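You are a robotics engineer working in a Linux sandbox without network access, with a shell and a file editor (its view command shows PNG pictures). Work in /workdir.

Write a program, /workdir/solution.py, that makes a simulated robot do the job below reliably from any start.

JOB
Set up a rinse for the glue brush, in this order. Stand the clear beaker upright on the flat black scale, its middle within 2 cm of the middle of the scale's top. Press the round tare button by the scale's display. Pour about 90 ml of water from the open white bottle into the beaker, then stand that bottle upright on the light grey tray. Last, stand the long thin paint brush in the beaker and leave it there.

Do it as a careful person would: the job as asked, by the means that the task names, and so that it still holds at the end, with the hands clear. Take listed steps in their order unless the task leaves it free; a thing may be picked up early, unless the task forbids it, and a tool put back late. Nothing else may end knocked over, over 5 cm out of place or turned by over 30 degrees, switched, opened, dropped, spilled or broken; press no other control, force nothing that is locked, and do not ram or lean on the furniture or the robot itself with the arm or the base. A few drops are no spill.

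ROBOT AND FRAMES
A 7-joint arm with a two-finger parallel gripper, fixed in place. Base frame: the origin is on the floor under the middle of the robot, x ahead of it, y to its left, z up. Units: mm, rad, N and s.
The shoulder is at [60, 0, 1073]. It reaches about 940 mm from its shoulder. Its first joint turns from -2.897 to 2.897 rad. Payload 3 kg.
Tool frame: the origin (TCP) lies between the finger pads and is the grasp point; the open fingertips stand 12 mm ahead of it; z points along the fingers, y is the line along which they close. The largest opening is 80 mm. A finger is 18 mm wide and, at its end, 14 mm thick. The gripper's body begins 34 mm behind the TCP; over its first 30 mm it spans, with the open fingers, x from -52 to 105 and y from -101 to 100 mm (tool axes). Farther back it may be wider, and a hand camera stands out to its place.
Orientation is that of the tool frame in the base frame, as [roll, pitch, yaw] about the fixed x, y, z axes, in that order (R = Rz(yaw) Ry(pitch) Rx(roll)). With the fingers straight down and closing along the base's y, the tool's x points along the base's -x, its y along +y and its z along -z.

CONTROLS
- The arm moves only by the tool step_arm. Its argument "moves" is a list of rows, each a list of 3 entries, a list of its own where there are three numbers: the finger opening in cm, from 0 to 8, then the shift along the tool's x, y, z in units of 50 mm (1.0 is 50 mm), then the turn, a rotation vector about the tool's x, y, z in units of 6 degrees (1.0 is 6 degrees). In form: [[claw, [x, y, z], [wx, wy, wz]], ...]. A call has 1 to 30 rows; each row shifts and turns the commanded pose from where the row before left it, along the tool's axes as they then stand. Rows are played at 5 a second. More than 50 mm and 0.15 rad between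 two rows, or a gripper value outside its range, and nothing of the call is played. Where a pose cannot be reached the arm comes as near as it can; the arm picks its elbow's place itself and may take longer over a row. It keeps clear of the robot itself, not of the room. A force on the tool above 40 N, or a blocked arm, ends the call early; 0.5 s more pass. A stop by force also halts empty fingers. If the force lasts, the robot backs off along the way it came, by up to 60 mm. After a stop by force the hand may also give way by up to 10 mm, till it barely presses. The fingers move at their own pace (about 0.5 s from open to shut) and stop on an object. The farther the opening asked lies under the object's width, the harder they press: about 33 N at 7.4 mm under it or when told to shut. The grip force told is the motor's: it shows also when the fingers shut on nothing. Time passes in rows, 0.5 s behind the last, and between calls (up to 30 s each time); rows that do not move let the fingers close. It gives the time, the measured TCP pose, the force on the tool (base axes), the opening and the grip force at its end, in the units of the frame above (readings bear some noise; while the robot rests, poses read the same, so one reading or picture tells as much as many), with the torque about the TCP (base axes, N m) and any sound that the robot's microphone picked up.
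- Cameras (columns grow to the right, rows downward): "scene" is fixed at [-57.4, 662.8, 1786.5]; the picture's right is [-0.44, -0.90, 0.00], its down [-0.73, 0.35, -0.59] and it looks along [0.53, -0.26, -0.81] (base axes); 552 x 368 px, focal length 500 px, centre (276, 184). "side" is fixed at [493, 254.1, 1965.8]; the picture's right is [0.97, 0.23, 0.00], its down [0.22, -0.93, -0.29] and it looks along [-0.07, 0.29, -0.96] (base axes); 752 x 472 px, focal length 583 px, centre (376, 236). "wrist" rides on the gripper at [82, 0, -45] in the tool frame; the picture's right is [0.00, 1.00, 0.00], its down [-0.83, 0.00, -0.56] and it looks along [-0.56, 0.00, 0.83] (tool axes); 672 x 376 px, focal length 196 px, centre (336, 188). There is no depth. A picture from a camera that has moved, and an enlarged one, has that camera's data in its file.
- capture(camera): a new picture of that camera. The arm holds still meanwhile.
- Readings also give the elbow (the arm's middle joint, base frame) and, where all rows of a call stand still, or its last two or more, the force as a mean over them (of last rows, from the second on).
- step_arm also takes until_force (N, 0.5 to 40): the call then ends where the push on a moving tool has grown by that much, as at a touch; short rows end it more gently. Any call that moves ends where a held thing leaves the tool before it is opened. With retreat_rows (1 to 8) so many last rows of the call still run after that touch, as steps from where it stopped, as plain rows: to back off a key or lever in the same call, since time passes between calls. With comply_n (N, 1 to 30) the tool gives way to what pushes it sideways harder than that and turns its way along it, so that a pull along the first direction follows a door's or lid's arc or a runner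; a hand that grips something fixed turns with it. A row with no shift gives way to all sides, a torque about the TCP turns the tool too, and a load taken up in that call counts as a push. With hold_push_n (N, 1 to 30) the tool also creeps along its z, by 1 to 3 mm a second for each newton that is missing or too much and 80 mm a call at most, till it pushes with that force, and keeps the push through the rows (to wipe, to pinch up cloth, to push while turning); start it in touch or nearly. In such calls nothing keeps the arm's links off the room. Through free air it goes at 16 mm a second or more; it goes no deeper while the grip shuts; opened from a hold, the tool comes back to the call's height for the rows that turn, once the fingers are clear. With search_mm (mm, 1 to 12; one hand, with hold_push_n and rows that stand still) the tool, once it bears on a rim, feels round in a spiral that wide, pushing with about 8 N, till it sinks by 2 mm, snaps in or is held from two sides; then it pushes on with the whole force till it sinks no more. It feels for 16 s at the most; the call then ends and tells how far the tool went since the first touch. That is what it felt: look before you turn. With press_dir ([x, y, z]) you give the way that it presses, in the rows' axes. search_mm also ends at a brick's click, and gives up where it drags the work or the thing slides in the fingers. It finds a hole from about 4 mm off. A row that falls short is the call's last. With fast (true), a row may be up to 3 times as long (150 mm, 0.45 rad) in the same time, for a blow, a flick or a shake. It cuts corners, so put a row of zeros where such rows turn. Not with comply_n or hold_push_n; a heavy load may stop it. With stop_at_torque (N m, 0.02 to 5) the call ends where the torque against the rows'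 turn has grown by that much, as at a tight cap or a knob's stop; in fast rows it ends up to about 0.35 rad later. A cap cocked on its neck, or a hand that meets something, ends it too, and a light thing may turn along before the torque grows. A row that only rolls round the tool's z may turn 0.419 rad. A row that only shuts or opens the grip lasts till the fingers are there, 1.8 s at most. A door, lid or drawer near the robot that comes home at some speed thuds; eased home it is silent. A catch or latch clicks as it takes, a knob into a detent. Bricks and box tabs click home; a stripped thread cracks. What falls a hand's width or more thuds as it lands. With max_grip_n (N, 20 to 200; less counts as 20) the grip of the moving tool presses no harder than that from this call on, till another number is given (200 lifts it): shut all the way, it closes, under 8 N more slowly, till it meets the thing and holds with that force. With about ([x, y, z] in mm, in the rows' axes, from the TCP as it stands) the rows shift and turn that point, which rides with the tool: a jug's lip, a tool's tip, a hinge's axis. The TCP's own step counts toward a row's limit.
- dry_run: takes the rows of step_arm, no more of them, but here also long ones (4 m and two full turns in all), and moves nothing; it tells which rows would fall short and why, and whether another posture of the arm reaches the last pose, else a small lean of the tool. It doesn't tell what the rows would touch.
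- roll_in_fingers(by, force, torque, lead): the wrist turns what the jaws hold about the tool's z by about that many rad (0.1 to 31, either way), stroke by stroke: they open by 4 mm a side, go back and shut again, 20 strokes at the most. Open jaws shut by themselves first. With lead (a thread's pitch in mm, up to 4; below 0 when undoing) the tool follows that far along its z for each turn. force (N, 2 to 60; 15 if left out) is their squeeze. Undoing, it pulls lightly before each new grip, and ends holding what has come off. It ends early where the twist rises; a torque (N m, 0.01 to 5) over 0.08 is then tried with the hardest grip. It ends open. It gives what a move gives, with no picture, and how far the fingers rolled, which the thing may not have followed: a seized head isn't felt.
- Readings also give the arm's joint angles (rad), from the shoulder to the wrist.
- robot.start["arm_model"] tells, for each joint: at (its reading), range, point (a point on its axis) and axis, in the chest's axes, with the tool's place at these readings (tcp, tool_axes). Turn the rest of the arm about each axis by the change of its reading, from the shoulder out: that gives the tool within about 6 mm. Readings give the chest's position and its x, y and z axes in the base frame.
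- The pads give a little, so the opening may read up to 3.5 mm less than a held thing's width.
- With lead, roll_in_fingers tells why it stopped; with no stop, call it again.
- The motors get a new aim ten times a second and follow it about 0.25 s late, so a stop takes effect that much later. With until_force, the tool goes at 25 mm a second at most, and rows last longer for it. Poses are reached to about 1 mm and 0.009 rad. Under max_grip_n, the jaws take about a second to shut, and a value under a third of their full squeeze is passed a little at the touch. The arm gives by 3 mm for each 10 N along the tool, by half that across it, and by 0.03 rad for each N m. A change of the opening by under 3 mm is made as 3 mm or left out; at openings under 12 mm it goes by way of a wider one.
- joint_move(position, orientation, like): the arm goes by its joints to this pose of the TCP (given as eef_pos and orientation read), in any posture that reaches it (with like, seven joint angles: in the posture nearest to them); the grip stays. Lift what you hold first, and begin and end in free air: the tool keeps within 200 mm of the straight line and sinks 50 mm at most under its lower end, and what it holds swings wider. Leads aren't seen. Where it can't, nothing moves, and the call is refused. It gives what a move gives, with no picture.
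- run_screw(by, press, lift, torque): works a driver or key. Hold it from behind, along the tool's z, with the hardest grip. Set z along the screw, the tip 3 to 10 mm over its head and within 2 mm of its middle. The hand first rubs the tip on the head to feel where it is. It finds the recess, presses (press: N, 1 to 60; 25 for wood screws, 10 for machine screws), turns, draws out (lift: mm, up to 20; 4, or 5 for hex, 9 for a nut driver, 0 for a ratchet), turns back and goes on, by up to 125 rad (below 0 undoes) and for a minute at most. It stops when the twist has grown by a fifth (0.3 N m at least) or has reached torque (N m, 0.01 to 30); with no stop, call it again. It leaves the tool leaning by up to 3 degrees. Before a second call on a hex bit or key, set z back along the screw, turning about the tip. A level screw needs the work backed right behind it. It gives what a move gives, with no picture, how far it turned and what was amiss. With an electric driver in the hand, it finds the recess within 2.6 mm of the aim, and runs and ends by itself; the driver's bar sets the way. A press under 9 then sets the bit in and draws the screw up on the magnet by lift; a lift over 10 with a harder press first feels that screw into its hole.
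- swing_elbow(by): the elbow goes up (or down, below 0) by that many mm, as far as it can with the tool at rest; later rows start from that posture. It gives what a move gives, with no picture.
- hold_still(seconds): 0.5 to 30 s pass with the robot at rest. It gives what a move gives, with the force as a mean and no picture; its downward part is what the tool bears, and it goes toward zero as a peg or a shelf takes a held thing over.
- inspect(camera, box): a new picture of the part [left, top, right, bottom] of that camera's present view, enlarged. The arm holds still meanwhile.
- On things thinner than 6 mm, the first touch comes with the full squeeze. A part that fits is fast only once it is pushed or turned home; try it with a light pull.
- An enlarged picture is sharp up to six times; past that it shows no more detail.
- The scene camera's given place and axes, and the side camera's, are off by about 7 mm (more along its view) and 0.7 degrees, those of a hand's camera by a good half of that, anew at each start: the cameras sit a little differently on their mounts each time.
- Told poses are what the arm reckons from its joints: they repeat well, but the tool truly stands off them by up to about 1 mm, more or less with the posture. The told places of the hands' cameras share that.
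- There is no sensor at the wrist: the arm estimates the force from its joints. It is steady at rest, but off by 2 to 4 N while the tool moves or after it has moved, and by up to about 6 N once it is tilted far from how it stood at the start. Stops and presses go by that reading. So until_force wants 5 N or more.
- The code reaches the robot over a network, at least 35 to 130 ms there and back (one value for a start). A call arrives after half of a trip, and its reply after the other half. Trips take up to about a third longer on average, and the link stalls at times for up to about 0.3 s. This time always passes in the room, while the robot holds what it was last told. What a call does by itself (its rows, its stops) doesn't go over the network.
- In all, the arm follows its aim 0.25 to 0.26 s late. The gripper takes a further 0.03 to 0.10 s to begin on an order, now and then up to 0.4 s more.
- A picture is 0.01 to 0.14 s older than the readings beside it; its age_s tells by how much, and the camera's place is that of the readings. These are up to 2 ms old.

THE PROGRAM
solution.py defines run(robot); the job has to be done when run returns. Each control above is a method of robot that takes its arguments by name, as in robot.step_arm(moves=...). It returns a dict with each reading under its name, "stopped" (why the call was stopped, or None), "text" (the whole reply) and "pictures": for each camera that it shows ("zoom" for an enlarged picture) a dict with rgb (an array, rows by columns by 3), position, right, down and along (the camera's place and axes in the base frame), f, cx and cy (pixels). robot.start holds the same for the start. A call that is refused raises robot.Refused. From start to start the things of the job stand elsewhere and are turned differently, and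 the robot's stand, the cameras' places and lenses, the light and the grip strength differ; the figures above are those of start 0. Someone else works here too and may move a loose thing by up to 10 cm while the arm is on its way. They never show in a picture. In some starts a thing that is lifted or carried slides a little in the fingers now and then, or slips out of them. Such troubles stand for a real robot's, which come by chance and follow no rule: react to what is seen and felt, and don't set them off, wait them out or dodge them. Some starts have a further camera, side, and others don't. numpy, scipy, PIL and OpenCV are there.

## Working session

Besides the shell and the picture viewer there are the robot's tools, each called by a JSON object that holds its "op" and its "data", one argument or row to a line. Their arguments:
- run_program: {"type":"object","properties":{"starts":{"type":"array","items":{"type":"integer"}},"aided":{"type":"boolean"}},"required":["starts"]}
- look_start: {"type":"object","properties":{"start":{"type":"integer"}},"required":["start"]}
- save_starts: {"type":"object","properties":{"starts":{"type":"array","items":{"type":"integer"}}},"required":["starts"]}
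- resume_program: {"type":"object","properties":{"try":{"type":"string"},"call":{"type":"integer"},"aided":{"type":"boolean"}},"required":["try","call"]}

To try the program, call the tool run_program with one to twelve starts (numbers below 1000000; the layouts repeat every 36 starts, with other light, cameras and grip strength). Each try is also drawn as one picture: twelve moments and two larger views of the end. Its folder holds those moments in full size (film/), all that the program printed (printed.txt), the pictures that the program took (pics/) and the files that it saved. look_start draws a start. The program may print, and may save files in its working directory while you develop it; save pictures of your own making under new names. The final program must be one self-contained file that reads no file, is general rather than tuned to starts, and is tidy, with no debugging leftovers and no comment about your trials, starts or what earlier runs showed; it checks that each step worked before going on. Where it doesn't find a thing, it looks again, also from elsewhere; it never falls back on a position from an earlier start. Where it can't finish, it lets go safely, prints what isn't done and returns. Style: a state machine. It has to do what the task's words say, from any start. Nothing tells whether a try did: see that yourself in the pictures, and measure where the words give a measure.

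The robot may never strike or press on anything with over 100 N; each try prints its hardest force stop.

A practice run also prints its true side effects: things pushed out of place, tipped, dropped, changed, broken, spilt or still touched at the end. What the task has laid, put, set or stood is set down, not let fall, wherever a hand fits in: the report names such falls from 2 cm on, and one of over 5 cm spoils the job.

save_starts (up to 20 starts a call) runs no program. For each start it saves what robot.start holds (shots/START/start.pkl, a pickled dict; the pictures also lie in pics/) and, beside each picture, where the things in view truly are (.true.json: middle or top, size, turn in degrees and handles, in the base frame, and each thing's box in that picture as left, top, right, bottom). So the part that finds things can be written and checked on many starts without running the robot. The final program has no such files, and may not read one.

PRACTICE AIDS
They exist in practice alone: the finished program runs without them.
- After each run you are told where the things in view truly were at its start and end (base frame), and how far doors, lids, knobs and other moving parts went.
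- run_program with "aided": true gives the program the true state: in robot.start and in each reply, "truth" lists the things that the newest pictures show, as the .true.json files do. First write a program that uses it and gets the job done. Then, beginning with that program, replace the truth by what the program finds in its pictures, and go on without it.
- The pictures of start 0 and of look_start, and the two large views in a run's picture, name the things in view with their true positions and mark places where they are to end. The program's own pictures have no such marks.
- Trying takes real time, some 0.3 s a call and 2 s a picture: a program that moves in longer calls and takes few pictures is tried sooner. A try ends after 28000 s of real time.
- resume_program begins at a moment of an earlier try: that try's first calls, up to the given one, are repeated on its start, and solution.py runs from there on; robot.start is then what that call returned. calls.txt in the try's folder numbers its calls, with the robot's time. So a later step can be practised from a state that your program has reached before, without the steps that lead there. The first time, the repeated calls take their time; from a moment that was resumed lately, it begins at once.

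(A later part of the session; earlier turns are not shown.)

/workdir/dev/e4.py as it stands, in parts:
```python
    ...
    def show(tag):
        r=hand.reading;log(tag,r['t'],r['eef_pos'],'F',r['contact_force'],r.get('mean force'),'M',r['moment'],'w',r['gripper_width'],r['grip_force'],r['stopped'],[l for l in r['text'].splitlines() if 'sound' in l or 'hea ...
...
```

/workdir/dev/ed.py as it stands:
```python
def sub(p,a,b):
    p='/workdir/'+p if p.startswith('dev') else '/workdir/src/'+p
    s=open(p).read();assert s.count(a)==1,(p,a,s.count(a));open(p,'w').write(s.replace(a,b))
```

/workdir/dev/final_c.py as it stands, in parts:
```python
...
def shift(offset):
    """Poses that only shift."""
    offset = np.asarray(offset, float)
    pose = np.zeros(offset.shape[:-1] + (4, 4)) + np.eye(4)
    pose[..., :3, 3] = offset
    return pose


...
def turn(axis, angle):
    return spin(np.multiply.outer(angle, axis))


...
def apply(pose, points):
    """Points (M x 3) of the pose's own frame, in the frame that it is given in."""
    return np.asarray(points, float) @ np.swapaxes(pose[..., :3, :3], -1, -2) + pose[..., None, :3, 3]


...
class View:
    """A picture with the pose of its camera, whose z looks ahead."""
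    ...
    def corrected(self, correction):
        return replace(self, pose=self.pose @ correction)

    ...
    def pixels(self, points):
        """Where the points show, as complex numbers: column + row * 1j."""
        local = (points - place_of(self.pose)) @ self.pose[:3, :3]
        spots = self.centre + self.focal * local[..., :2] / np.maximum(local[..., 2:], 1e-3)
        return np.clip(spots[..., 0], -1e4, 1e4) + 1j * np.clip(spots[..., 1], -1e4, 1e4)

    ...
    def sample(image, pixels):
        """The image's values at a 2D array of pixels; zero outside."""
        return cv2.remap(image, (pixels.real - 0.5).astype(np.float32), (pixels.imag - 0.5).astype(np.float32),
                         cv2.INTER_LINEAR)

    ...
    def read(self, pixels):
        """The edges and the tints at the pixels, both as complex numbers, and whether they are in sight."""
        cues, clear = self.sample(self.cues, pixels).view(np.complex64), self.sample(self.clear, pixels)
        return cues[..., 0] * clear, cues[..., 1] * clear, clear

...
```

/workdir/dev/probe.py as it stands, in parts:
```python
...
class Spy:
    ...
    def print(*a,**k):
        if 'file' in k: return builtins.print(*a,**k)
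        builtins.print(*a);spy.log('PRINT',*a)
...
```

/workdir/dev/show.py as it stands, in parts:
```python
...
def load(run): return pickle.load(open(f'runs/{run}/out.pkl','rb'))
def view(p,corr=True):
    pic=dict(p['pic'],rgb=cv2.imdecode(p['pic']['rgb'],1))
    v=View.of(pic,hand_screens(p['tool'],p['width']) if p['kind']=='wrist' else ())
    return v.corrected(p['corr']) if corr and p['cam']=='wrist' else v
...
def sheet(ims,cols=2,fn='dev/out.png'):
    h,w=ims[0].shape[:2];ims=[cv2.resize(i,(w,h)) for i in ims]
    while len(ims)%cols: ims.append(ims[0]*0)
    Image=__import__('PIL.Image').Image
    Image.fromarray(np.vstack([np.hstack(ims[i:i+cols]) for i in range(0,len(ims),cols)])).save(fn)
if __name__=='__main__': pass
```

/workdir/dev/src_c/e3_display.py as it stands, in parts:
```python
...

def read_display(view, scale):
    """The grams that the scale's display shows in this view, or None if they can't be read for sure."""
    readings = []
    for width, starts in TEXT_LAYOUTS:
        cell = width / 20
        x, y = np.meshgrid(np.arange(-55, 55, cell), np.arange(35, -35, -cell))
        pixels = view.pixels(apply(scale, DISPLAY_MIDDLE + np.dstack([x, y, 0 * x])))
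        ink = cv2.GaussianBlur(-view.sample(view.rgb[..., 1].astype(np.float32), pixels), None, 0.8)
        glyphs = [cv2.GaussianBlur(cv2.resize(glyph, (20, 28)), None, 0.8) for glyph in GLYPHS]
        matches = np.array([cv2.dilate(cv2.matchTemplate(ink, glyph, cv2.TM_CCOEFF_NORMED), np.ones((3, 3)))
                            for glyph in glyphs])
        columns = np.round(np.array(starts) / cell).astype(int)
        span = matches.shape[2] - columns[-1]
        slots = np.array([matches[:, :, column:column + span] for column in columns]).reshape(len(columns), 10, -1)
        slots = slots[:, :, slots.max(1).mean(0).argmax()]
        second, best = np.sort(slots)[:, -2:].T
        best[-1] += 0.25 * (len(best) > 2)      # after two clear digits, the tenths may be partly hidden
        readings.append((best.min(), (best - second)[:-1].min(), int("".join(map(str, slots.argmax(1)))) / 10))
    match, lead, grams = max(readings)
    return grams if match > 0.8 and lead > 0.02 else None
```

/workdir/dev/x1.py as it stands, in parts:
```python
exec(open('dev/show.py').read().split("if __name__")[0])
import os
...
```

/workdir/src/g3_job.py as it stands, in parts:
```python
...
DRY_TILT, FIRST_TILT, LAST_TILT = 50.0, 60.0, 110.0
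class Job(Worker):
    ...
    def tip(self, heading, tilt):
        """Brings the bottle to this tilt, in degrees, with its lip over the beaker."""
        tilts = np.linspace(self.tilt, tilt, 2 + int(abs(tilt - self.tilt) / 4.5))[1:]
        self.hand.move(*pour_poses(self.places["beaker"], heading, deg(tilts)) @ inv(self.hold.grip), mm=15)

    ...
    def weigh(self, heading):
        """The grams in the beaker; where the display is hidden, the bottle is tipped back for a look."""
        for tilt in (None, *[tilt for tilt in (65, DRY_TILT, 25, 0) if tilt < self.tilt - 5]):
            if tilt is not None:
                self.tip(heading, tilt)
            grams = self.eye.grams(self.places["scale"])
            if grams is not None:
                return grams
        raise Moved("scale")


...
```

View /workdir/dev/out.png

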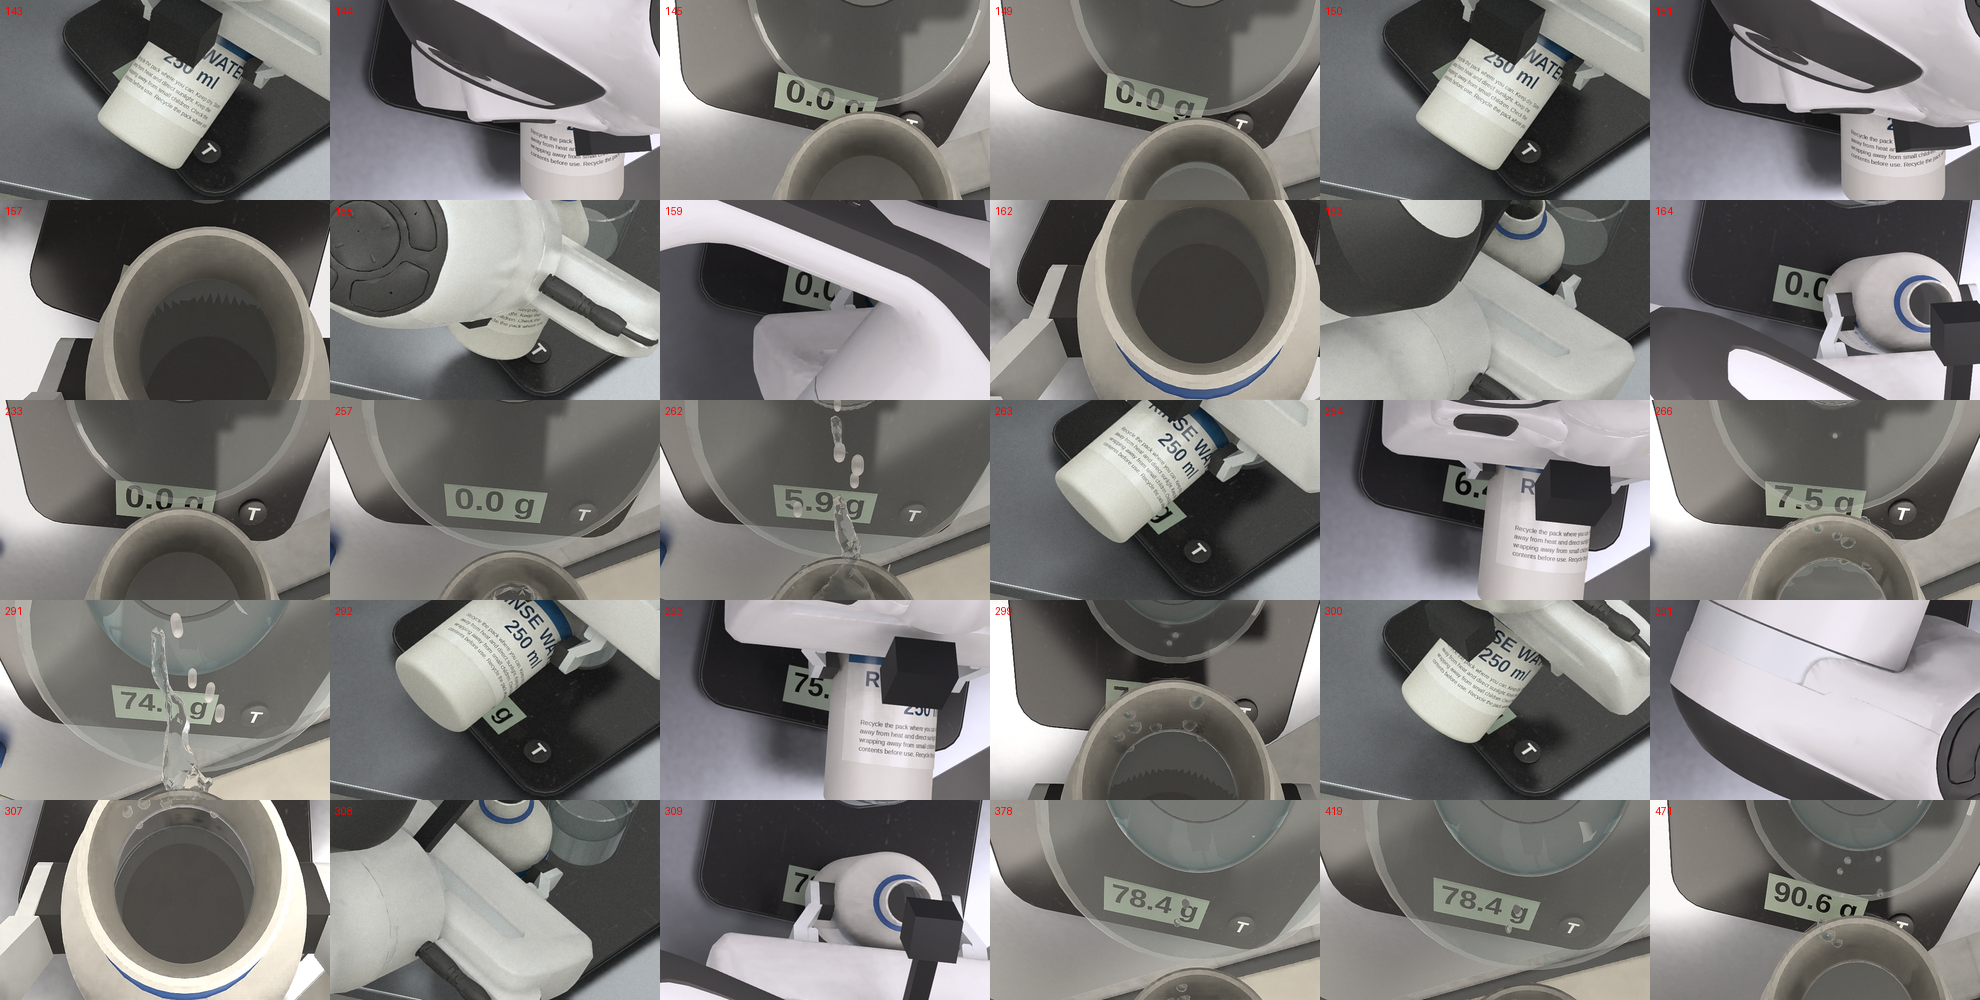

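```bash
cd /workdir; cat > dev/x5.py <<'EOF'
exec(open('dev/show.py').read().split("if __name__")[0])
import json,inspect
from PIL import Image
src=open('src/e3_display.py').read().replace("return grams if match > 0.8 and lead > 0.02 else None","return readings")
exec(src.replace('def read_display','def rd'))
d='runs/038_start589025/pics/'
def V(n):
    j=json.load(open(d+f'{n:03d}_zoom.json'));j['rgb']=np.array(Image.open(d+f'{n:03d}_zoom.png').convert('RGB'));return View.of(j)
sc=shift([650,333,900])@turn(Z,deg(4));ims=[]
for n in (145,149,153,154,155,233,237,262,266,274,278,291,295,296,297,378,471):
    v=V(n);r=rd(v,sc);print(n,[(round(float(a),2),round(float(b),2),c) for a,b,c in r])
    x,y=np.meshgrid(np.arange(-55,55,.3),np.arange(35,-35,-.3));im=v.sample(v.rgb,v.pixels(apply(sc,DISPLAY_MIDDLE+np.dstack([x,y,0*x]))));cv2.putText(im,str(n),(5,20),0,.6,(255,0,0));ims.append(im)
sheet(ims,5)
EOF
python dev/x5.py
```

```text
145 [(0.79, 0.16, 0.0), (0.44, 0.15, 11.4), (0.47, 0.1, 141.1)]
149 [(0.8, 0.11, 0.0), (0.38, 0.09, 14.4), (0.4, 0.03, 141.1)]
153 [(0.43, 0.18, 0.5), (0.41, 0.17, 77.7), (0.52, 0.12, 117.4)]
154 [(0.38, 0.09, 3.9), (0.32, 0.08, 11.7), (0.26, 0.05, 411.7)]
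155 [(0.39, 0.32, 7.5), (0.39, 0.09, 75.7), (0.36, 0.09, 177.7)]
233 [(0.82, 0.07, 0.0), (0.41, 0.09, 16.1), (0.41, 0.03, 141.1)]
237 [(0.82, 0.2, 0.0), (0.33, 0.04, 11.1), (0.52, 0.04, 141.7)]
262 [(0.7, 0.12, 5.9), (0.34, 0.04, 14.7), (0.42, 0.18, 141.3)]
266 [(0.83, 0.29, 7.5), (0.46, 0.1, 41.4), (0.25, 0.07, 511.4)]
274 [(0.45, 0.3, 4.9), (0.46, 0.01, 36.2), (0.35, 0.03, 413.7)]
278 [(0.58, 0.17, 1.1), (0.82, 0.06, 40.1), (0.3, 0.01, 191.1)]
291 [(0.53, 0.33, 4.1), (0.72, 0.33, 74.7), (0.6, 0.24, 411.1)]
295 [(0.51, 0.34, 4.1), (0.82, 0.11, 78.4), (0.51, 0.16, 414.1)]
296 [(0.5, 0.19, 1.1), (0.44, 0.07, 44.1), (0.5, 0.04, 250.7)]
297 [(0.44, 0.34, 7.9), (0.51, 0.27, 77.4), (0.45, 0.27, 777.9)]
378 [(0.47, 0.37, 4.1), (0.93, 0.17, 78.4), (0.31, 0.05, 164.1)]
471 [(0.46, 0.16, 9.4), (0.93, 0.17, 90.6), (0.44, 0.04, 481.5)]
```

View /workdir/dev/out.png

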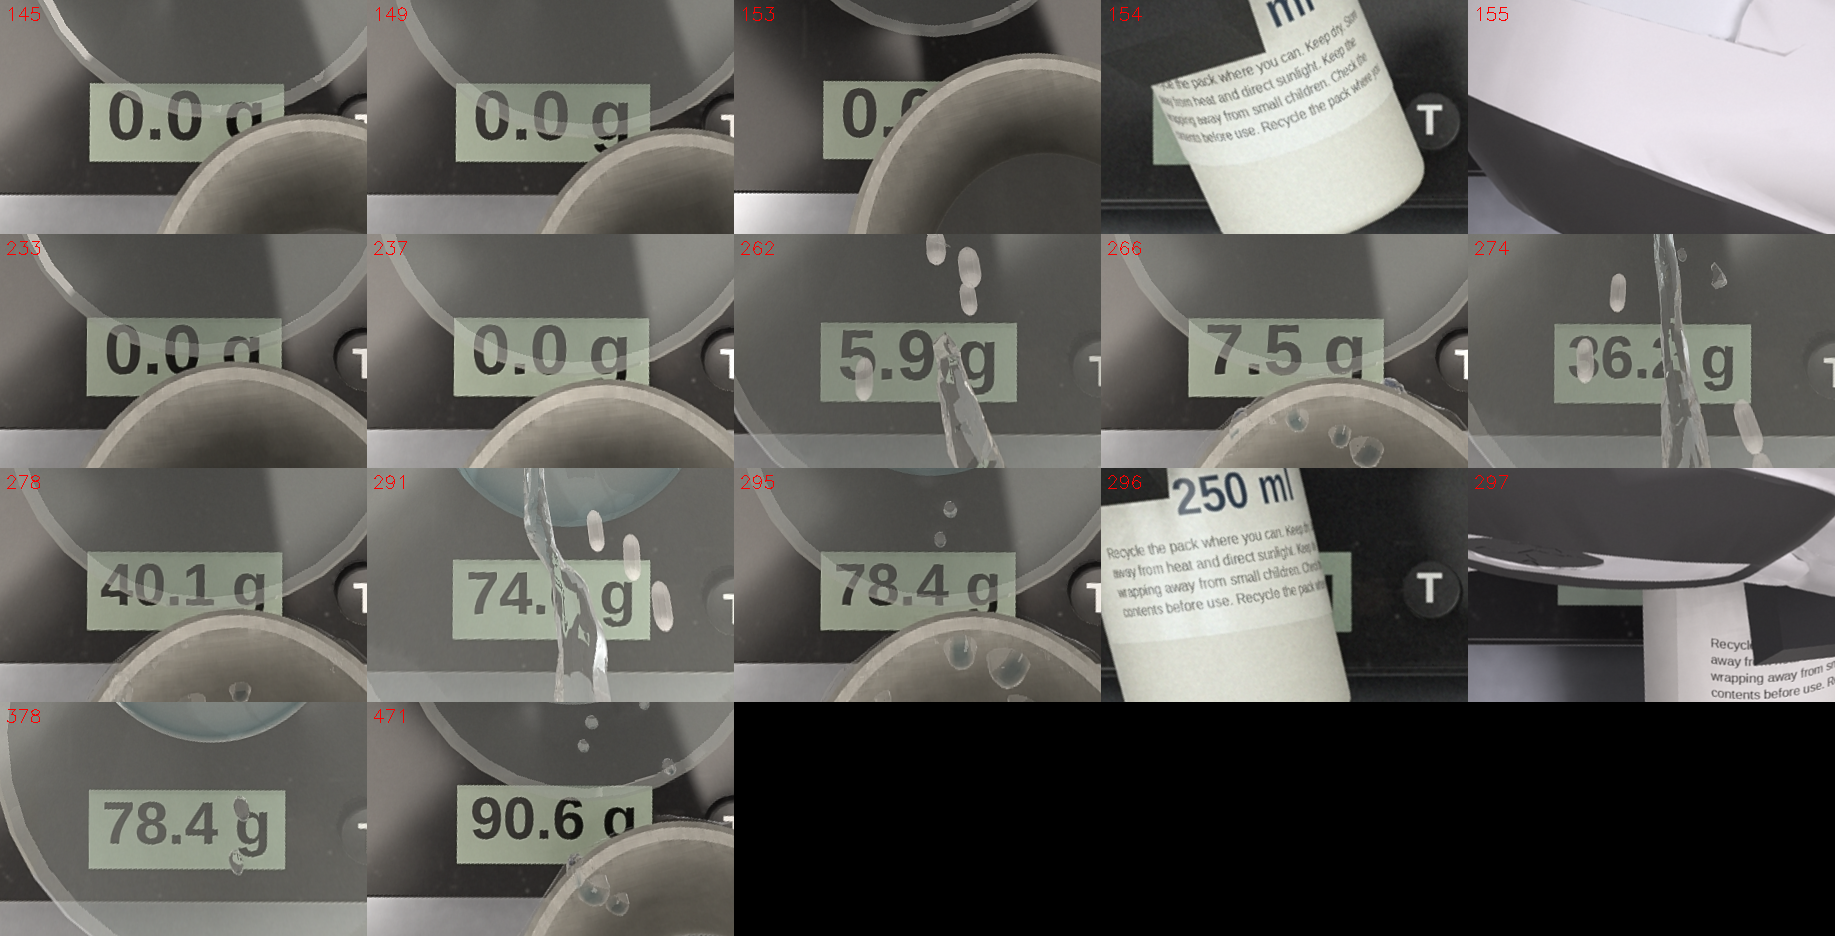

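```bash
cd /workdir; cat > dev/x6.py <<'EOF'
exec(open('dev/show.py').read().split("if __name__")[0])
import os,json
from PIL import Image
D=[]
for d in sorted(glob.glob('runs/0[23]*_start*')):
    if not os.path.exists(d+'/out.pkl') or int(d[5:8])<22: continue
    for p in pickle.load(open(d+'/out.pkl','rb')):
        if p['kind']=='zoom' and 'scale' in p['places']:
            D.append(dict(run=d[5:],n=p['n'],cam=p['cam'],pic=p['pic'],corr=p['corr'] if p['cam']=='wrist' else np.eye(4),scale=p['places']['scale']))
d='runs/038_start589025/pics/'
for f in sorted(glob.glob(d+'*_zoom.png')):
    j=json.load(open(f[:-3]+'json'));j['rgb']=cv2.imencode('.png',np.array(Image.open(f).convert('RGB')))[1]
    D.append(dict(run='038_589025',n=int(f[len(d):][:3]),cam='?',pic=j,corr=np.eye(4),scale=shift([650,333,900])@turn(Z,deg(4))))
pickle.dump(D,open('/tmp/zooms.pkl','wb'));print(len(D),Counter(x['cam'] for x in D))
EOF
python dev/x6.py
cat > dev/x7.py <<'EOF'
exec(open('dev/show.py').read().split("if __name__")[0])
src=open('src/e3_display.py').read().replace("return grams if match > 0.8 and lead > 0.02 else None","return match,lead,grams")
old="ink = cv2.GaussianBlur(-view.sample(view.rgb[..., 1].astype(np.float32), pixels), None, 0.8)"
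assert old in src
exec(src.replace('def read_display','def rd0'))
def var(k,c): return f"""green = cv2.GaussianBlur(view.sample(view.rgb[..., 1] + np.float32(1), pixels), None, 0.5) + 1
        paper = cv2.morphologyEx(green, cv2.MORPH_CLOSE, np.ones(({k}, {k})))
        ink = cv2.GaussianBlur(np.tanh((1 - green / paper) / {c}), None, 0.6)"""
VS=[(9,.3),(9,.2),(13,.3)]
for i,(k,c) in enumerate(VS): exec(src.replace('def read_display',f'def rd{i+1}').replace(old,var(k,c)))
D=pickle.load(open('/tmp/zooms.pkl','rb'));R=[]
for x in D[int(sys.argv[1])::2]:
    v=View.of(dict(x['pic'],rgb=cv2.imdecode(x['pic']['rgb'],1))).corrected(x['corr'])
    R.append([globals()[f'rd{i}'](v,x['scale']) for i in range(len(VS)+1)])
pickle.dump(R,open(f'/tmp/R{sys.argv[1]}.pkl','wb'))
EOF
export OMP_NUM_THREADS=1 OPENBLAS_NUM_THREADS=1; time (python dev/x7.py 0 & python dev/x7.py 1; wait)
cat > dev/x8.py <<'EOF'
import pickle,numpy as np
D=pickle.load(open('/tmp/zooms.pkl','rb'));R=[None]*len(D)
R[0::2]=pickle.load(open('/tmp/R0.pkl','rb'));R[1::2]=pickle.load(open('/tmp/R1.pkl','rb'));R=np.array(R)
for v in range(R.shape[1]):
    print(v,np.histogram(R[:,v,0],[0,.5,.6,.65,.7,.75,.8,.85,.9,1.3])[0],'accepted',((R[:,v,0]>.8)&(R[:,v,1]>.02)).sum())
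ok0=(R[:,0,0]>.8)&(R[:,0,1]>.02)
for v in range(1,R.shape[1]):
    ok=(R[:,v,0]>.8)&(R[:,v,1]>.02)
    print(v,'lost',(ok0&~ok).sum(),'gained',(~ok0&ok).sum(),'disagree',[(D[i]['run'],D[i]['n'],R[i,0,2],R[i,v,2]) for i in np.flatnonzero(ok0&ok&(abs(R[:,0,2]-R[:,v,2])>.95))])
EOF
python dev/x8.py
```

```text
1193 Counter({'scene': 638, 'wrist': 370, 'side': 111, '?': 74})
0 [169  29   9  13  10  23  73  37 830] accepted 940
1 [141  50   8   5  10   9  18  43 909] accepted 969
2 [132  59   7   7   7  11  17  60 893] accepted 969
3 [142  47   9   8   7   8  20  49 903] accepted 971
1 lost 1 gained 30 disagree []
2 lost 1 gained 30 disagree []
3 lost 0 gained 31 disagree []
real	0m55.370s
user	1m34.040s
sys	0m15.315s
```

```bash
cd /workdir; cat > dev/x9.py <<'EOF'
exec(open('dev/show.py').read().split("if __name__")[0])
exec(open('dev/x8.py').read().split("for v in")[0])
v=3;I=[i for i in np.argsort(R[:,v,0]) if 0.62<R[i,v,0]<0.855 or (R[i,v,0]>.8 and (R[i,0,0]<.8 or R[i,v,1]<.04))];print(len(I));ims=[]
for i in I[:80]:
    x=D[i];vw=View.of(dict(x['pic'],rgb=cv2.imdecode(x['pic']['rgb'],1))).corrected(x['corr'])
    X_,Y_=np.meshgrid(np.arange(-50,50,.5),np.arange(35,-30,-.5));im=vw.sample(vw.rgb,vw.pixels(apply(x['scale'],DISPLAY_MIDDLE+np.dstack([X_,Y_,0*X_]))))
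    im[:16]=0;cv2.putText(im,f"{R[i,v,2]} m{R[i,v,0]:.2f} l{R[i,v,1]:.2f}",(3,13),0,.5,(255,255,0));ims.append(im)
sheet(ims,10)
EOF
python dev/x9.py
```

```text
70
```

View /workdir/dev/out.png

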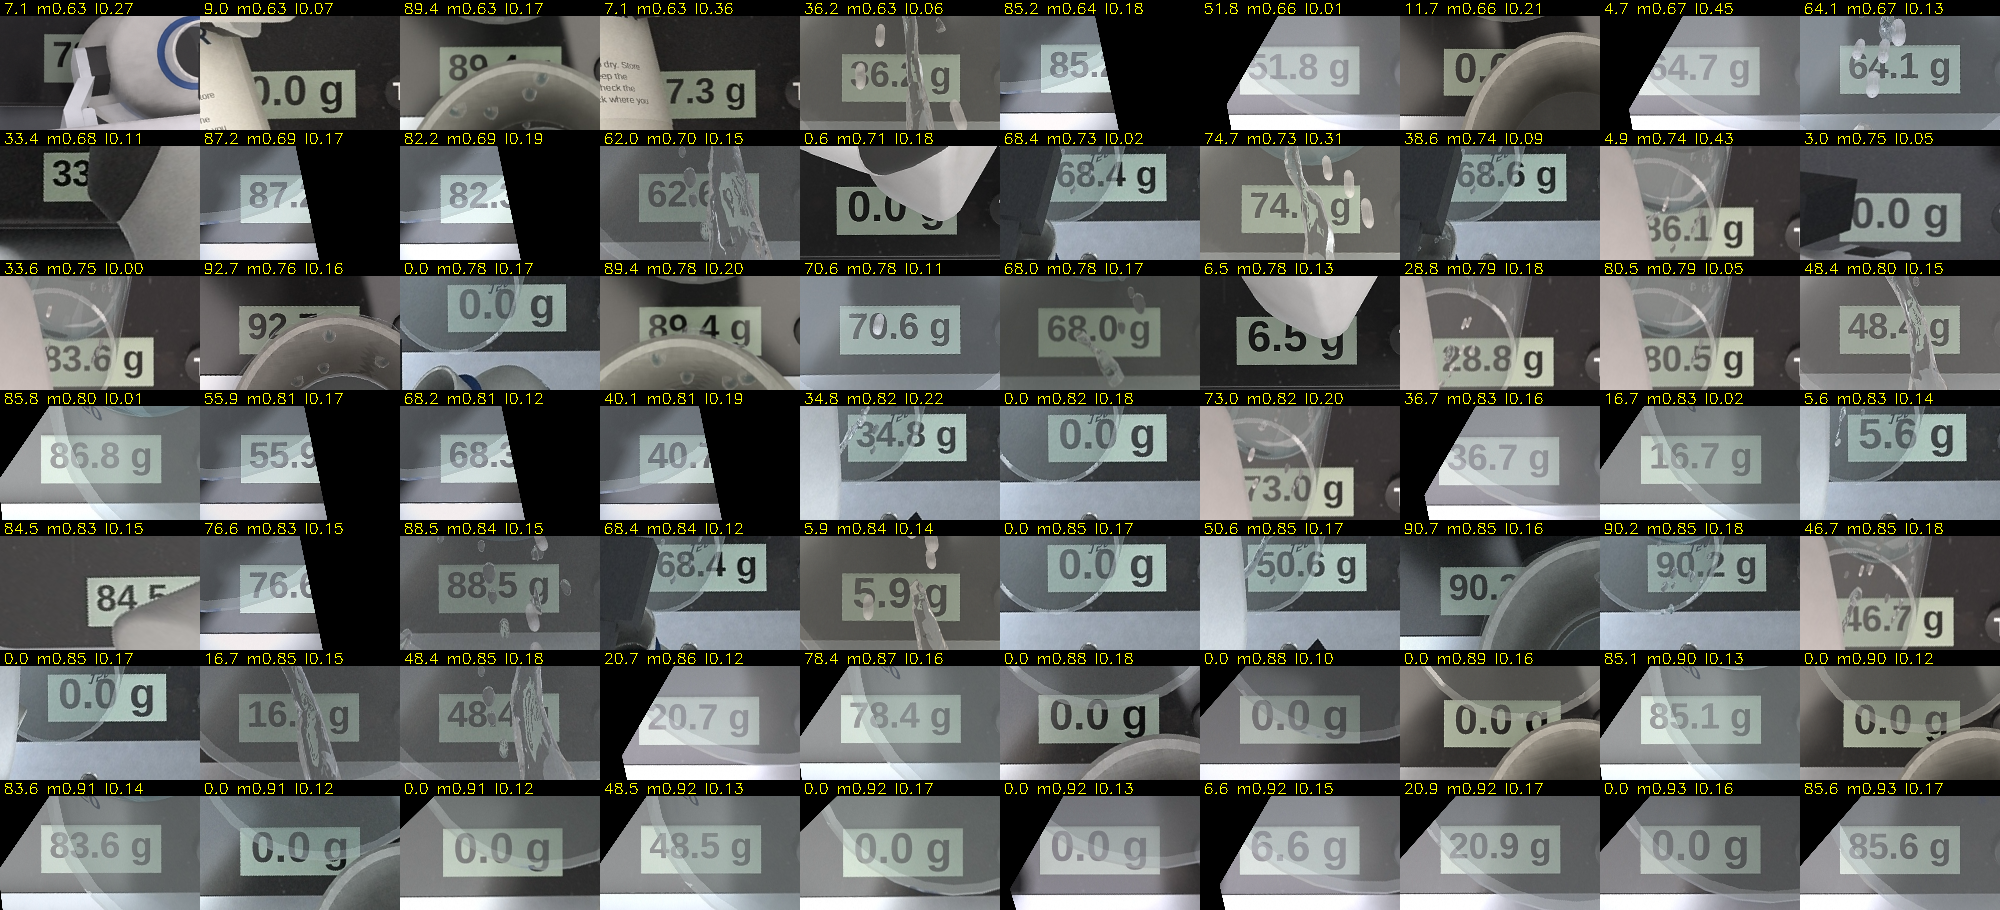

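```bash
cd /workdir; cat > /tmp/e.py <<'EOF'
exec(open('dev/ed.py').read())
sub('e3_display.py','''        ink = cv2.GaussianBlur(-view.sample(view.rgb[..., 1].astype(np.float32), pixels), None, 0.8)
''','''        green = cv2.GaussianBlur(view.sample(view.rgb[..., 1] + np.float32(1), pixels), None, 0.5) + 1
        blank = cv2.morphologyEx(green, cv2.MORPH_CLOSE, np.ones((13, 13)))
        ink = cv2.GaussianBlur(np.tanh((1 - green / blank) / 0.3), None, 0.6)    # as dark through the beaker's rim
''')
sub('g3_job.py','''        for tilt in (None, *[tilt for tilt in (65, DRY_TILT, 25, 0) if tilt < self.tilt - 5]):
            if tilt is not None:
                self.tip(heading, tilt)
''','''        first = self.tilt
        for tilt in (first, first - 4, *[tilt for tilt in (72, 65, DRY_TILT, 25, 0) if tilt < first - 7]):
            if tilt < first:
                self.tip(heading, tilt)
''')
EOF
python /tmp/e.py; sed -i 's/    # as dark through the beaker.s rim/     # evens out the contrast/' src/e3_display.py; grep -n "evens out" src/e3_display.py; sh dev/mk.sh; awk 'length>120' src/*.py
```

```text
35:        ink = cv2.GaussianBlur(np.tanh((1 - green / blank) / 0.3), None, 0.6)     # evens out the contrast
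1857 solution.py
```

{"op": "run_program", "data": {
  "starts": [407205,589025,513063,14,32,21,31,24],
  "aided": true
}}

```text
start 407205: the program ran to its end; ended at 622 s after 304 calls; force stops 0; side effects: none; picture: runs/040_start407205/film.png
truly, at the start (base frame, mm): beaker middle [483.0, 402.0, 938.0], turned -112.0 degrees; bench scale middle [722.0, 402.0, 909.0], turned -53.0 degrees; bench scale tare button middle [686.0, 307.0, 919.0], slid to -0.0 (shut 0.0, open 2.0); rinse water bottle middle [489.0, 207.0, 974.0], turned -146.0 degrees; parts tray middle [341.0, 522.0, 905.0], turned -155.0 degrees; small paint brush middle [110.0, 601.0, 905.0], turned 180.0 degrees; lid middle [552.0, 127.0, 908.0], turned -45.0 degrees
truly, at the end (base frame, mm): beaker middle [745.0, 422.0, 956.0], turned -152.0 degrees; bench scale middle [744.0, 422.0, 909.0], turned -41.0 degrees; bench scale tare button middle [729.0, 321.0, 919.0], slid to -0.0 (shut 0.0, open 2.0); rinse water bottle middle [690.0, 196.0, 974.0], turned -175.0 degrees; parts tray middle [341.0, 522.0, 905.0], turned -155.0 degrees; small paint brush middle [110.0, 601.0, 905.0], turned 180.0 degrees; lid middle [552.0, 127.0, 908.0], turned -45.0 degrees
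truly, parts that move: bench scale tare button slides from 0 (shut) to 2 (open) mm: -0 at the start, -0 to 1.4 on the way, -0 at the end; purple start button slides from 0 (shut) to 3 (open) mm: -0 at the start, -0 to -0 on the way, -0 at the end; cure time dial turns from 0 (shut) to 110 (open) degrees: 0 at the start, 0 to 0 on the way, 0 at the end; red emergency stop button slides from 0 (shut) to 6 (open) mm: 0 at the start, 0 to 0 on the way, 0 at the end; main switch turns from 0 (shut) to 90 (open) degrees: 90 at the start, 90 to 90 on the way, 90 at the end; curing drawer slides from 0 (shut) to 115 (open) mm: 0 at the start, 0 to 0 on the way, 0 at the end; conveyor switch turns from 0 (shut) to 70 (open) degrees: 0 at the start, 0 to 0 on the way, 0 at the end; blue reset button slides from 0 (shut) to 3 (open) mm: -0 at the start, -0 to -0 on the way, -0 at the end
pour: the beaker isn't where it was
pour: no clear way was found
pour: no clear way was found
pour: no clear way was found
pour: no clear way was found
pour: no clear way was found
pour: no clear way was found
pour: no clear way was found
not done: the water, the bottle on the tray, the brush in the beaker

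start 589025: the program ran to its end; ended at 307 s after 290 calls; force stops 0; side effects: none; picture: runs/040_start589025/film.png
truly, at the start (base frame, mm): beaker middle [384.0, 322.0, 938.0], turned -144.0 degrees; bench scale middle [650.0, 333.0, 909.0], turned 4.0 degrees; bench scale tare button middle [710.0, 251.0, 919.0], slid to -0.0 (shut 0.0, open 2.0); rinse water bottle middle [445.0, 218.0, 974.0], turned -158.0 degrees; parts tray middle [228.0, 564.0, 905.0], turned -116.0 degrees; small paint brush middle [283.0, 433.0, 905.0], turned -149.0 degrees; lid middle [516.0, 163.0, 908.0], turned -45.0 degrees
truly, at the end (base frame, mm): beaker middle [650.0, 332.0, 956.0], turned -113.0 degrees; bench scale middle [650.0, 333.0, 909.0], turned 4.0 degrees; bench scale tare button middle [710.0, 251.0, 919.0], slid to -0.0 (shut 0.0, open 2.0); rinse water bottle middle [228.0, 563.0, 981.0], turned 81.0 degrees; parts tray middle [228.0, 564.0, 905.0], turned -116.0 degrees; small paint brush middle [684.0, 321.0, 1018.0], turned 161.0 degrees; lid middle [516.0, 163.0, 908.0], turned -45.0 degrees; purple start button middle [587.0, 643.0, 1015.0], slid to -0.0 (shut 0.0, open 3.0)
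truly, parts that move: bench scale tare button slides from 0 (shut) to 2 (open) mm: -0 at the start, -0 to 1.5 on the way, -0 at the end; purple start button slides from 0 (shut) to 3 (open) mm: -0 at the start, -0 to -0 on the way, -0 at the end; cure time dial turns from 0 (shut) to 110 (open) degrees: 0 at the start, 0 to 0 on the way, 0 at the end; red emergency stop button slides from 0 (shut) to 6 (open) mm: 0 at the start, 0 to 0 on the way, 0 at the end; curing drawer slides from 0 (shut) to 115 (open) mm: 0 at the start, 0 to 0 on the way, 0 at the end; main switch turns from 0 (shut) to 90 (open) degrees: 90 at the start, 90 to 90 on the way, 90 at the end; conveyor switch turns from 0 (shut) to 70 (open) degrees: 0 at the start, 0 to 0 on the way, 0 at the end; blue reset button slides from 0 (shut) to 3 (open) mm: -0 at the start, -0 to -0 on the way, -0 at the end
poured 90.7 g
all done

start 513063: the program ran to its end; ended at 430 s after 366 calls; force stops 0; side effects: none; picture: runs/040_start513063/film.png
truly, at the start (base frame, mm): beaker middle [356.0, 365.0, 938.0], turned -34.0 degrees; bench scale middle [705.0, 418.0, 909.0], turned -28.0 degrees; bench scale tare button middle [713.0, 316.0, 919.0], slid to -0.0 (shut 0.0, open 2.0); rinse water bottle middle [478.0, 424.0, 974.0], turned 41.0 degrees; parts tray middle [332.0, 544.0, 905.0], turned -45.0 degrees; small paint brush middle [173.0, 524.0, 905.0], turned 169.0 degrees; red emergency stop button middle [320.0, 667.0, 965.0], slid to 0.0 (shut 0.0, open 6.0)
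truly, at the end (base frame, mm): beaker middle [705.0, 417.0, 956.0], turned -64.0 degrees; bench scale middle [705.0, 418.0, 909.0], turned -28.0 degrees; bench scale tare button middle [713.0, 316.0, 919.0], slid to -0.0 (shut 0.0, open 2.0); rinse water bottle middle [334.0, 545.0, 981.0], turned 76.0 degrees; parts tray middle [332.0, 544.0, 905.0], turned -45.0 degrees; small paint brush middle [701.0, 453.0, 1018.0], turned -83.0 degrees; lid middle [552.0, 127.0, 908.0], turned -45.0 degrees; purple start button middle [622.0, 608.0, 1015.0], slid to -0.0 (shut 0.0, open 3.0); cure time dial middle [559.0, 672.0, 1019.0], turned to 0.0 degrees (shut 0.0, open 110.0); curing drawer middle [584.0, 633.0, 927.0], slid to 0.0 (shut 0.0, open 115.0)
truly, parts that move: bench scale tare button slides from 0 (shut) to 2 (open) mm: -0 at the start, -0 to 1.5 on the way, -0 at the end; red emergency stop button slides from 0 (shut) to 6 (open) mm: 0 at the start, 0 to 0 on the way, 0 at the end; purple start button slides from 0 (shut) to 3 (open) mm: -0 at the start, -0 to -0 on the way, -0 at the end; cure time dial turns from 0 (shut) to 110 (open) degrees: 0 at the start, 0 to 0 on the way, 0 at the end; curing drawer slides from 0 (shut) to 115 (open) mm: 0 at the start, 0 to 0 on the way, 0 at the end; main switch turns from 0 (shut) to 90 (open) degrees: 90 at the start, 90 to 90 on the way, 90 at the end; blue reset button slides from 0 (shut) to 3 (open) mm: -0 at the start, -0 to -0 on the way, -0 at the end; conveyor switch turns from 0 (shut) to 70 (open) degrees: 0 at the start, 0 to 0 on the way, 0 at the end
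pour: the bottle has swivelled in the fingers
poured 90.2 g
place_brush: the arm stopped short (stopped in row 1: the held thing left the tool; the commanded pose is now the measured one)
all done

start 14: the program ran to its end; ended at 338 s after 318 calls; force stops 0; side effects: none; picture: runs/040_start14/film.png
truly, at the start (base frame, mm): beaker middle [411.0, 678.0, 938.0], turned -44.0 degrees; bench scale middle [714.0, 382.0, 909.0], turned -19.0 degrees; bench scale tare button middle [739.0, 283.0, 919.0], slid to -0.0 (shut 0.0, open 2.0); rinse water bottle middle [446.0, 306.0, 974.0], turned 86.0 degrees; parts tray middle [292.0, 499.0, 905.0], turned -66.0 degrees; small paint brush middle [92.0, 561.0, 905.0], turned 139.0 degrees
truly, at the end (base frame, mm): beaker middle [716.0, 383.0, 956.0], turned -14.0 degrees; bench scale middle [714.0, 382.0, 909.0], turned -19.0 degrees; bench scale tare button middle [739.0, 283.0, 919.0], slid to -0.0 (shut 0.0, open 2.0); rinse water bottle middle [293.0, 499.0, 981.0], turned 110.0 degrees; parts tray middle [292.0, 499.0, 905.0], turned -66.0 degrees; small paint brush middle [747.0, 365.0, 1018.0], turned 150.0 degrees; lid middle [516.0, 163.0, 908.0], turned -45.0 degrees; purple start button middle [587.0, 644.0, 1015.0], slid to -0.0 (shut 0.0, open 3.0)
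truly, parts that move: bench scale tare button slides from 0 (shut) to 2 (open) mm: -0 at the start, -0 to 1.5 on the way, -0 at the end; purple start button slides from 0 (shut) to 3 (open) mm: -0 at the start, -0 to -0 on the way, -0 at the end; cure time dial turns from 0 (shut) to 110 (open) degrees: 0 at the start, 0 to 0 on the way, 0 at the end; red emergency stop button slides from 0 (shut) to 6 (open) mm: 0 at the start, 0 to 0 on the way, 0 at the end; curing drawer slides from 0 (shut) to 115 (open) mm: 0 at the start, 0 to 0 on the way, 0 at the end; main switch turns from 0 (shut) to 90 (open) degrees: 90 at the start, 90 to 90 on the way, 90 at the end; conveyor switch turns from 0 (shut) to 70 (open) degrees: 0 at the start, 0 to 0 on the way, 0 at the end; blue reset button slides from 0 (shut) to 3 (open) mm: -0 at the start, -0 to -0 on the way, -0 at the end
take_beaker: the beaker isn't where it was
poured 90.6 g
all done

start 32: the program ran to its end; ended at 317 s after 289 calls; force stops 0; side effects: none; picture: runs/040_start32/film.png
truly, at the start (base frame, mm): beaker middle [520.0, 507.0, 938.0], turned -138.0 degrees; bench scale middle [770.0, 306.0, 909.0], turned -57.0 degrees; bench scale tare button middle [728.0, 213.0, 919.0], slid to -0.0 (shut 0.0, open 2.0); rinse water bottle middle [521.0, 134.0, 974.0], turned -124.0 degrees; parts tray middle [236.0, 593.0, 905.0], turned 24.0 degrees; small paint brush middle [354.0, 466.0, 905.0], turned -134.0 degrees; lid middle [587.0, 92.0, 908.0], turned -45.0 degrees
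truly, at the end (base frame, mm): beaker middle [770.0, 306.0, 956.0], turned -158.0 degrees; bench scale middle [770.0, 306.0, 909.0], turned -57.0 degrees; bench scale tare button middle [728.0, 213.0, 919.0], slid to -0.0 (shut 0.0, open 2.0); rinse water bottle middle [237.0, 592.0, 981.0], turned -85.0 degrees; parts tray middle [236.0, 593.0, 905.0], turned 24.0 degrees; small paint brush middle [803.0, 295.0, 1018.0], turned 159.0 degrees; lid middle [587.0, 92.0, 908.0], turned -45.0 degrees; purple start button middle [657.0, 573.0, 1015.0], slid to -0.0 (shut 0.0, open 3.0); cure time dial middle [594.0, 637.0, 1019.0], turned to 0.0 degrees (shut 0.0, open 110.0)
truly, parts that move: bench scale tare button slides from 0 (shut) to 2 (open) mm: -0 at the start, -0 to 1.5 on the way, -0 at the end; purple start button slides from 0 (shut) to 3 (open) mm: -0 at the start, -0 to -0 on the way, -0 at the end; cure time dial turns from 0 (shut) to 110 (open) degrees: 0 at the start, 0 to 0 on the way, 0 at the end; red emergency stop button slides from 0 (shut) to 6 (open) mm: 0 at the start, 0 to 0 on the way, 0 at the end; main switch turns from 0 (shut) to 90 (open) degrees: 90 at the start, 90 to 90 on the way, 90 at the end; curing drawer slides from 0 (shut) to 115 (open) mm: 0 at the start, 0 to 0 on the way, 0 at the end; conveyor switch turns from 0 (shut) to 70 (open) degrees: 0 at the start, 0 to 0 on the way, 0 at the end; blue reset button slides from 0 (shut) to 3 (open) mm: -0 at the start, -0 to -0 on the way, -0 at the end
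poured 92.4 g
all done

start 21: the program ran to its end; ended at 386 s after 340 calls; force stops 0; side effects: none; picture: runs/040_start21/film.png
truly, at the start (base frame, mm): beaker middle [404.0, 284.0, 938.0], turned -28.0 degrees; bench scale middle [508.0, 436.0, 909.0], turned -55.0 degrees; bench scale tare button middle [469.0, 341.0, 919.0], slid to -0.0 (shut 0.0, open 2.0); rinse water bottle middle [284.0, 369.0, 974.0], turned -121.0 degrees; parts tray middle [209.0, 547.0, 905.0], turned -97.0 degrees; small paint brush middle [124.0, 477.0, 905.0], turned -45.0 degrees
truly, at the end (base frame, mm): beaker middle [525.0, 442.0, 956.0], turned 8.0 degrees; bench scale middle [518.0, 442.0, 909.0], turned -58.0 degrees; bench scale tare button middle [474.0, 350.0, 919.0], slid to -0.0 (shut 0.0, open 2.0); rinse water bottle middle [208.0, 547.0, 981.0], turned 70.0 degrees; parts tray middle [209.0, 547.0, 905.0], turned -97.0 degrees; small paint brush middle [489.0, 442.0, 1018.0], turned 1.0 degrees; purple start button middle [587.0, 643.0, 1015.0], slid to -0.0 (shut 0.0, open 3.0); cure time dial middle [523.0, 707.0, 1019.0], turned to 0.0 degrees (shut 0.0, open 110.0); lid middle [516.0, 163.0, 908.0], turned -45.0 degrees; curing drawer middle [548.0, 668.0, 927.0], slid to 0.0 (shut 0.0, open 115.0); red emergency stop button middle [285.0, 702.0, 965.0], slid to 0.0 (shut 0.0, open 6.0); main switch middle [334.0, 737.0, 954.0], turned to 90.0 degrees (shut 0.0, open 90.0)
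truly, parts that move: bench scale tare button slides from 0 (shut) to 2 (open) mm: -0 at the start, -0 to 1.5 on the way, -0 at the end; purple start button slides from 0 (shut) to 3 (open) mm: -0 at the start, -0 to -0 on the way, -0 at the end; cure time dial turns from 0 (shut) to 110 (open) degrees: 0 at the start, 0 to 0 on the way, 0 at the end; red emergency stop button slides from 0 (shut) to 6 (open) mm: 0 at the start, 0 to 0 on the way, 0 at the end; curing drawer slides from 0 (shut) to 115 (open) mm: 0 at the start, 0 to 0 on the way, 0 at the end; main switch turns from 0 (shut) to 90 (open) degrees: 90 at the start, 90 to 90 on the way, 90 at the end; conveyor switch turns from 0 (shut) to 70 (open) degrees: 0 at the start, 0 to 0 on the way, 0 at the end; blue reset button slides from 0 (shut) to 3 (open) mm: -0 at the start, -0 to -0 on the way, -0 at the end
take_bottle: the arm finds no way there
pour: the beaker isn't where it was
poured 90.8 g
take_brush: the brush isn't where it was
all done

start 31: the program ran to its end; ended at 357 s after 298 calls; force stops 0; side effects: none; picture: runs/040_start31/film.png
truly, at the start (base frame, mm): beaker middle [390.0, 583.0, 938.0], turned 60.0 degrees; bench scale middle [640.0, 371.0, 909.0], turned -66.0 degrees; bench scale tare button middle [583.0, 286.0, 919.0], slid to -0.0 (shut 0.0, open 2.0); rinse water bottle middle [390.0, 262.0, 974.0], turned -139.0 degrees; parts tray middle [316.0, 480.0, 905.0], turned -15.0 degrees; small paint brush middle [155.0, 448.0, 905.0], turned 120.0 degrees; lid middle [516.0, 163.0, 908.0], turned -45.0 degrees
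truly, at the end (base frame, mm): beaker middle [641.0, 371.0, 956.0], turned 20.0 degrees; bench scale middle [640.0, 371.0, 909.0], turned -66.0 degrees; bench scale tare button middle [583.0, 286.0, 919.0], slid to -0.0 (shut 0.0, open 2.0); rinse water bottle middle [315.0, 480.0, 981.0], turned -90.0 degrees; parts tray middle [316.0, 480.0, 905.0], turned -15.0 degrees; small paint brush middle [155.0, 448.0, 905.0], turned 120.0 degrees; lid middle [516.0, 163.0, 908.0], turned -45.0 degrees; purple start button middle [587.0, 643.0, 1015.0], slid to -0.0 (shut 0.0, open 3.0); cure time dial middle [523.0, 707.0, 1019.0], turned to 0.0 degrees (shut 0.0, open 110.0)
truly, parts that move: bench scale tare button slides from 0 (shut) to 2 (open) mm: -0 at the start, -0 to 1.5 on the way, -0 at the end; purple start button slides from 0 (shut) to 3 (open) mm: -0 at the start, -0 to -0 on the way, -0 at the end; cure time dial turns from 0 (shut) to 110 (open) degrees: 0 at the start, 0 to 0 on the way, 0 at the end; curing drawer slides from 0 (shut) to 115 (open) mm: 0 at the start, 0 to 0 on the way, 0 at the end; red emergency stop button slides from 0 (shut) to 6 (open) mm: 0 at the start, 0 to 0 on the way, 0 at the end; main switch turns from 0 (shut) to 90 (open) degrees: 90 at the start, 90 to 90 on the way, 90 at the end; conveyor switch turns from 0 (shut) to 70 (open) degrees: 0 at the start, 0 to 0 on the way, 0 at the end; blue reset button slides from 0 (shut) to 3 (open) mm: -0 at the start, -0 to -0 on the way, -0 at the end
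poured 91.5 g
take_brush: the arm finds no way there
take_brush: the arm finds no way there
take_brush: the arm finds no way there
take_brush: the arm finds no way there
take_brush: the arm finds no way there
take_brush: the arm finds no way there
take_brush: the arm finds no way there
take_brush: the arm finds no way there
not done: the brush in the beaker

start 24: the program ran to its end; ended at 406 s after 368 calls; force stops 0; side effects: none; picture: runs/040_start24/film.png
truly, at the start (base frame, mm): beaker middle [414.0, 406.0, 938.0], turned 112.0 degrees; bench scale middle [615.0, 366.0, 909.0], turned -61.0 degrees; bench scale tare button middle [567.0, 276.0, 919.0], slid to -0.0 (shut 0.0, open 2.0); rinse water bottle middle [321.0, 474.0, 974.0], turned 54.0 degrees; parts tray middle [228.0, 625.0, 905.0], turned 161.0 degrees; small paint brush middle [13.0, 663.0, 905.0], turned 127.0 degrees; lid middle [516.0, 163.0, 908.0], turned -45.0 degrees
truly, at the end (base frame, mm): beaker middle [616.0, 365.0, 956.0], turned 122.0 degrees; bench scale middle [615.0, 366.0, 909.0], turned -61.0 degrees; bench scale tare button middle [567.0, 276.0, 919.0], slid to -0.0 (shut 0.0, open 2.0); rinse water bottle middle [227.0, 624.0, 981.0], turned -120.0 degrees; parts tray middle [228.0, 625.0, 905.0], turned 161.0 degrees; small paint brush middle [604.0, 399.0, 1018.0], turned -70.0 degrees; lid middle [516.0, 163.0, 908.0], turned -45.0 degrees; purple start button middle [587.0, 643.0, 1015.0], slid to -0.0 (shut 0.0, open 3.0); cure time dial middle [523.0, 707.0, 1019.0], turned to 0.0 degrees (shut 0.0, open 110.0); curing drawer middle [548.0, 668.0, 927.0], slid to 0.0 (shut 0.0, open 115.0)
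truly, parts that move: bench scale tare button slides from 0 (shut) to 2 (open) mm: -0 at the start, -0 to 1.4 on the way, -0 at the end; purple start button slides from 0 (shut) to 3 (open) mm: -0 at the start, -0 to -0 on the way, -0 at the end; cure time dial turns from 0 (shut) to 110 (open) degrees: 0 at the start, 0 to 0 on the way, 0 at the end; curing drawer slides from 0 (shut) to 115 (open) mm: 0 at the start, 0 to 0 on the way, 0 at the end; red emergency stop button slides from 0 (shut) to 6 (open) mm: 0 at the start, 0 to 0 on the way, 0 at the end; main switch turns from 0 (shut) to 90 (open) degrees: 90 at the start, 90 to 90 on the way, 90 at the end; conveyor switch turns from 0 (shut) to 70 (open) degrees: 0 at the start, 0 to 0 on the way, 0 at the end; blue reset button slides from 0 (shut) to 3 (open) mm: -0 at the start, -0 to -0 on the way, -0 at the end
pour: the arm stopped short (stopped in row 3: the held thing left the tool; the commanded pose is now the measured one)
pour: the arm stopped short (stopped in row 3: the held thing left the tool; the commanded pose is now the measured one)
poured 91.0 g
place_brush: the arm stopped short (stopped in row 3: the held thing left the tool; the commanded pose is now the measured one)
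all done
```

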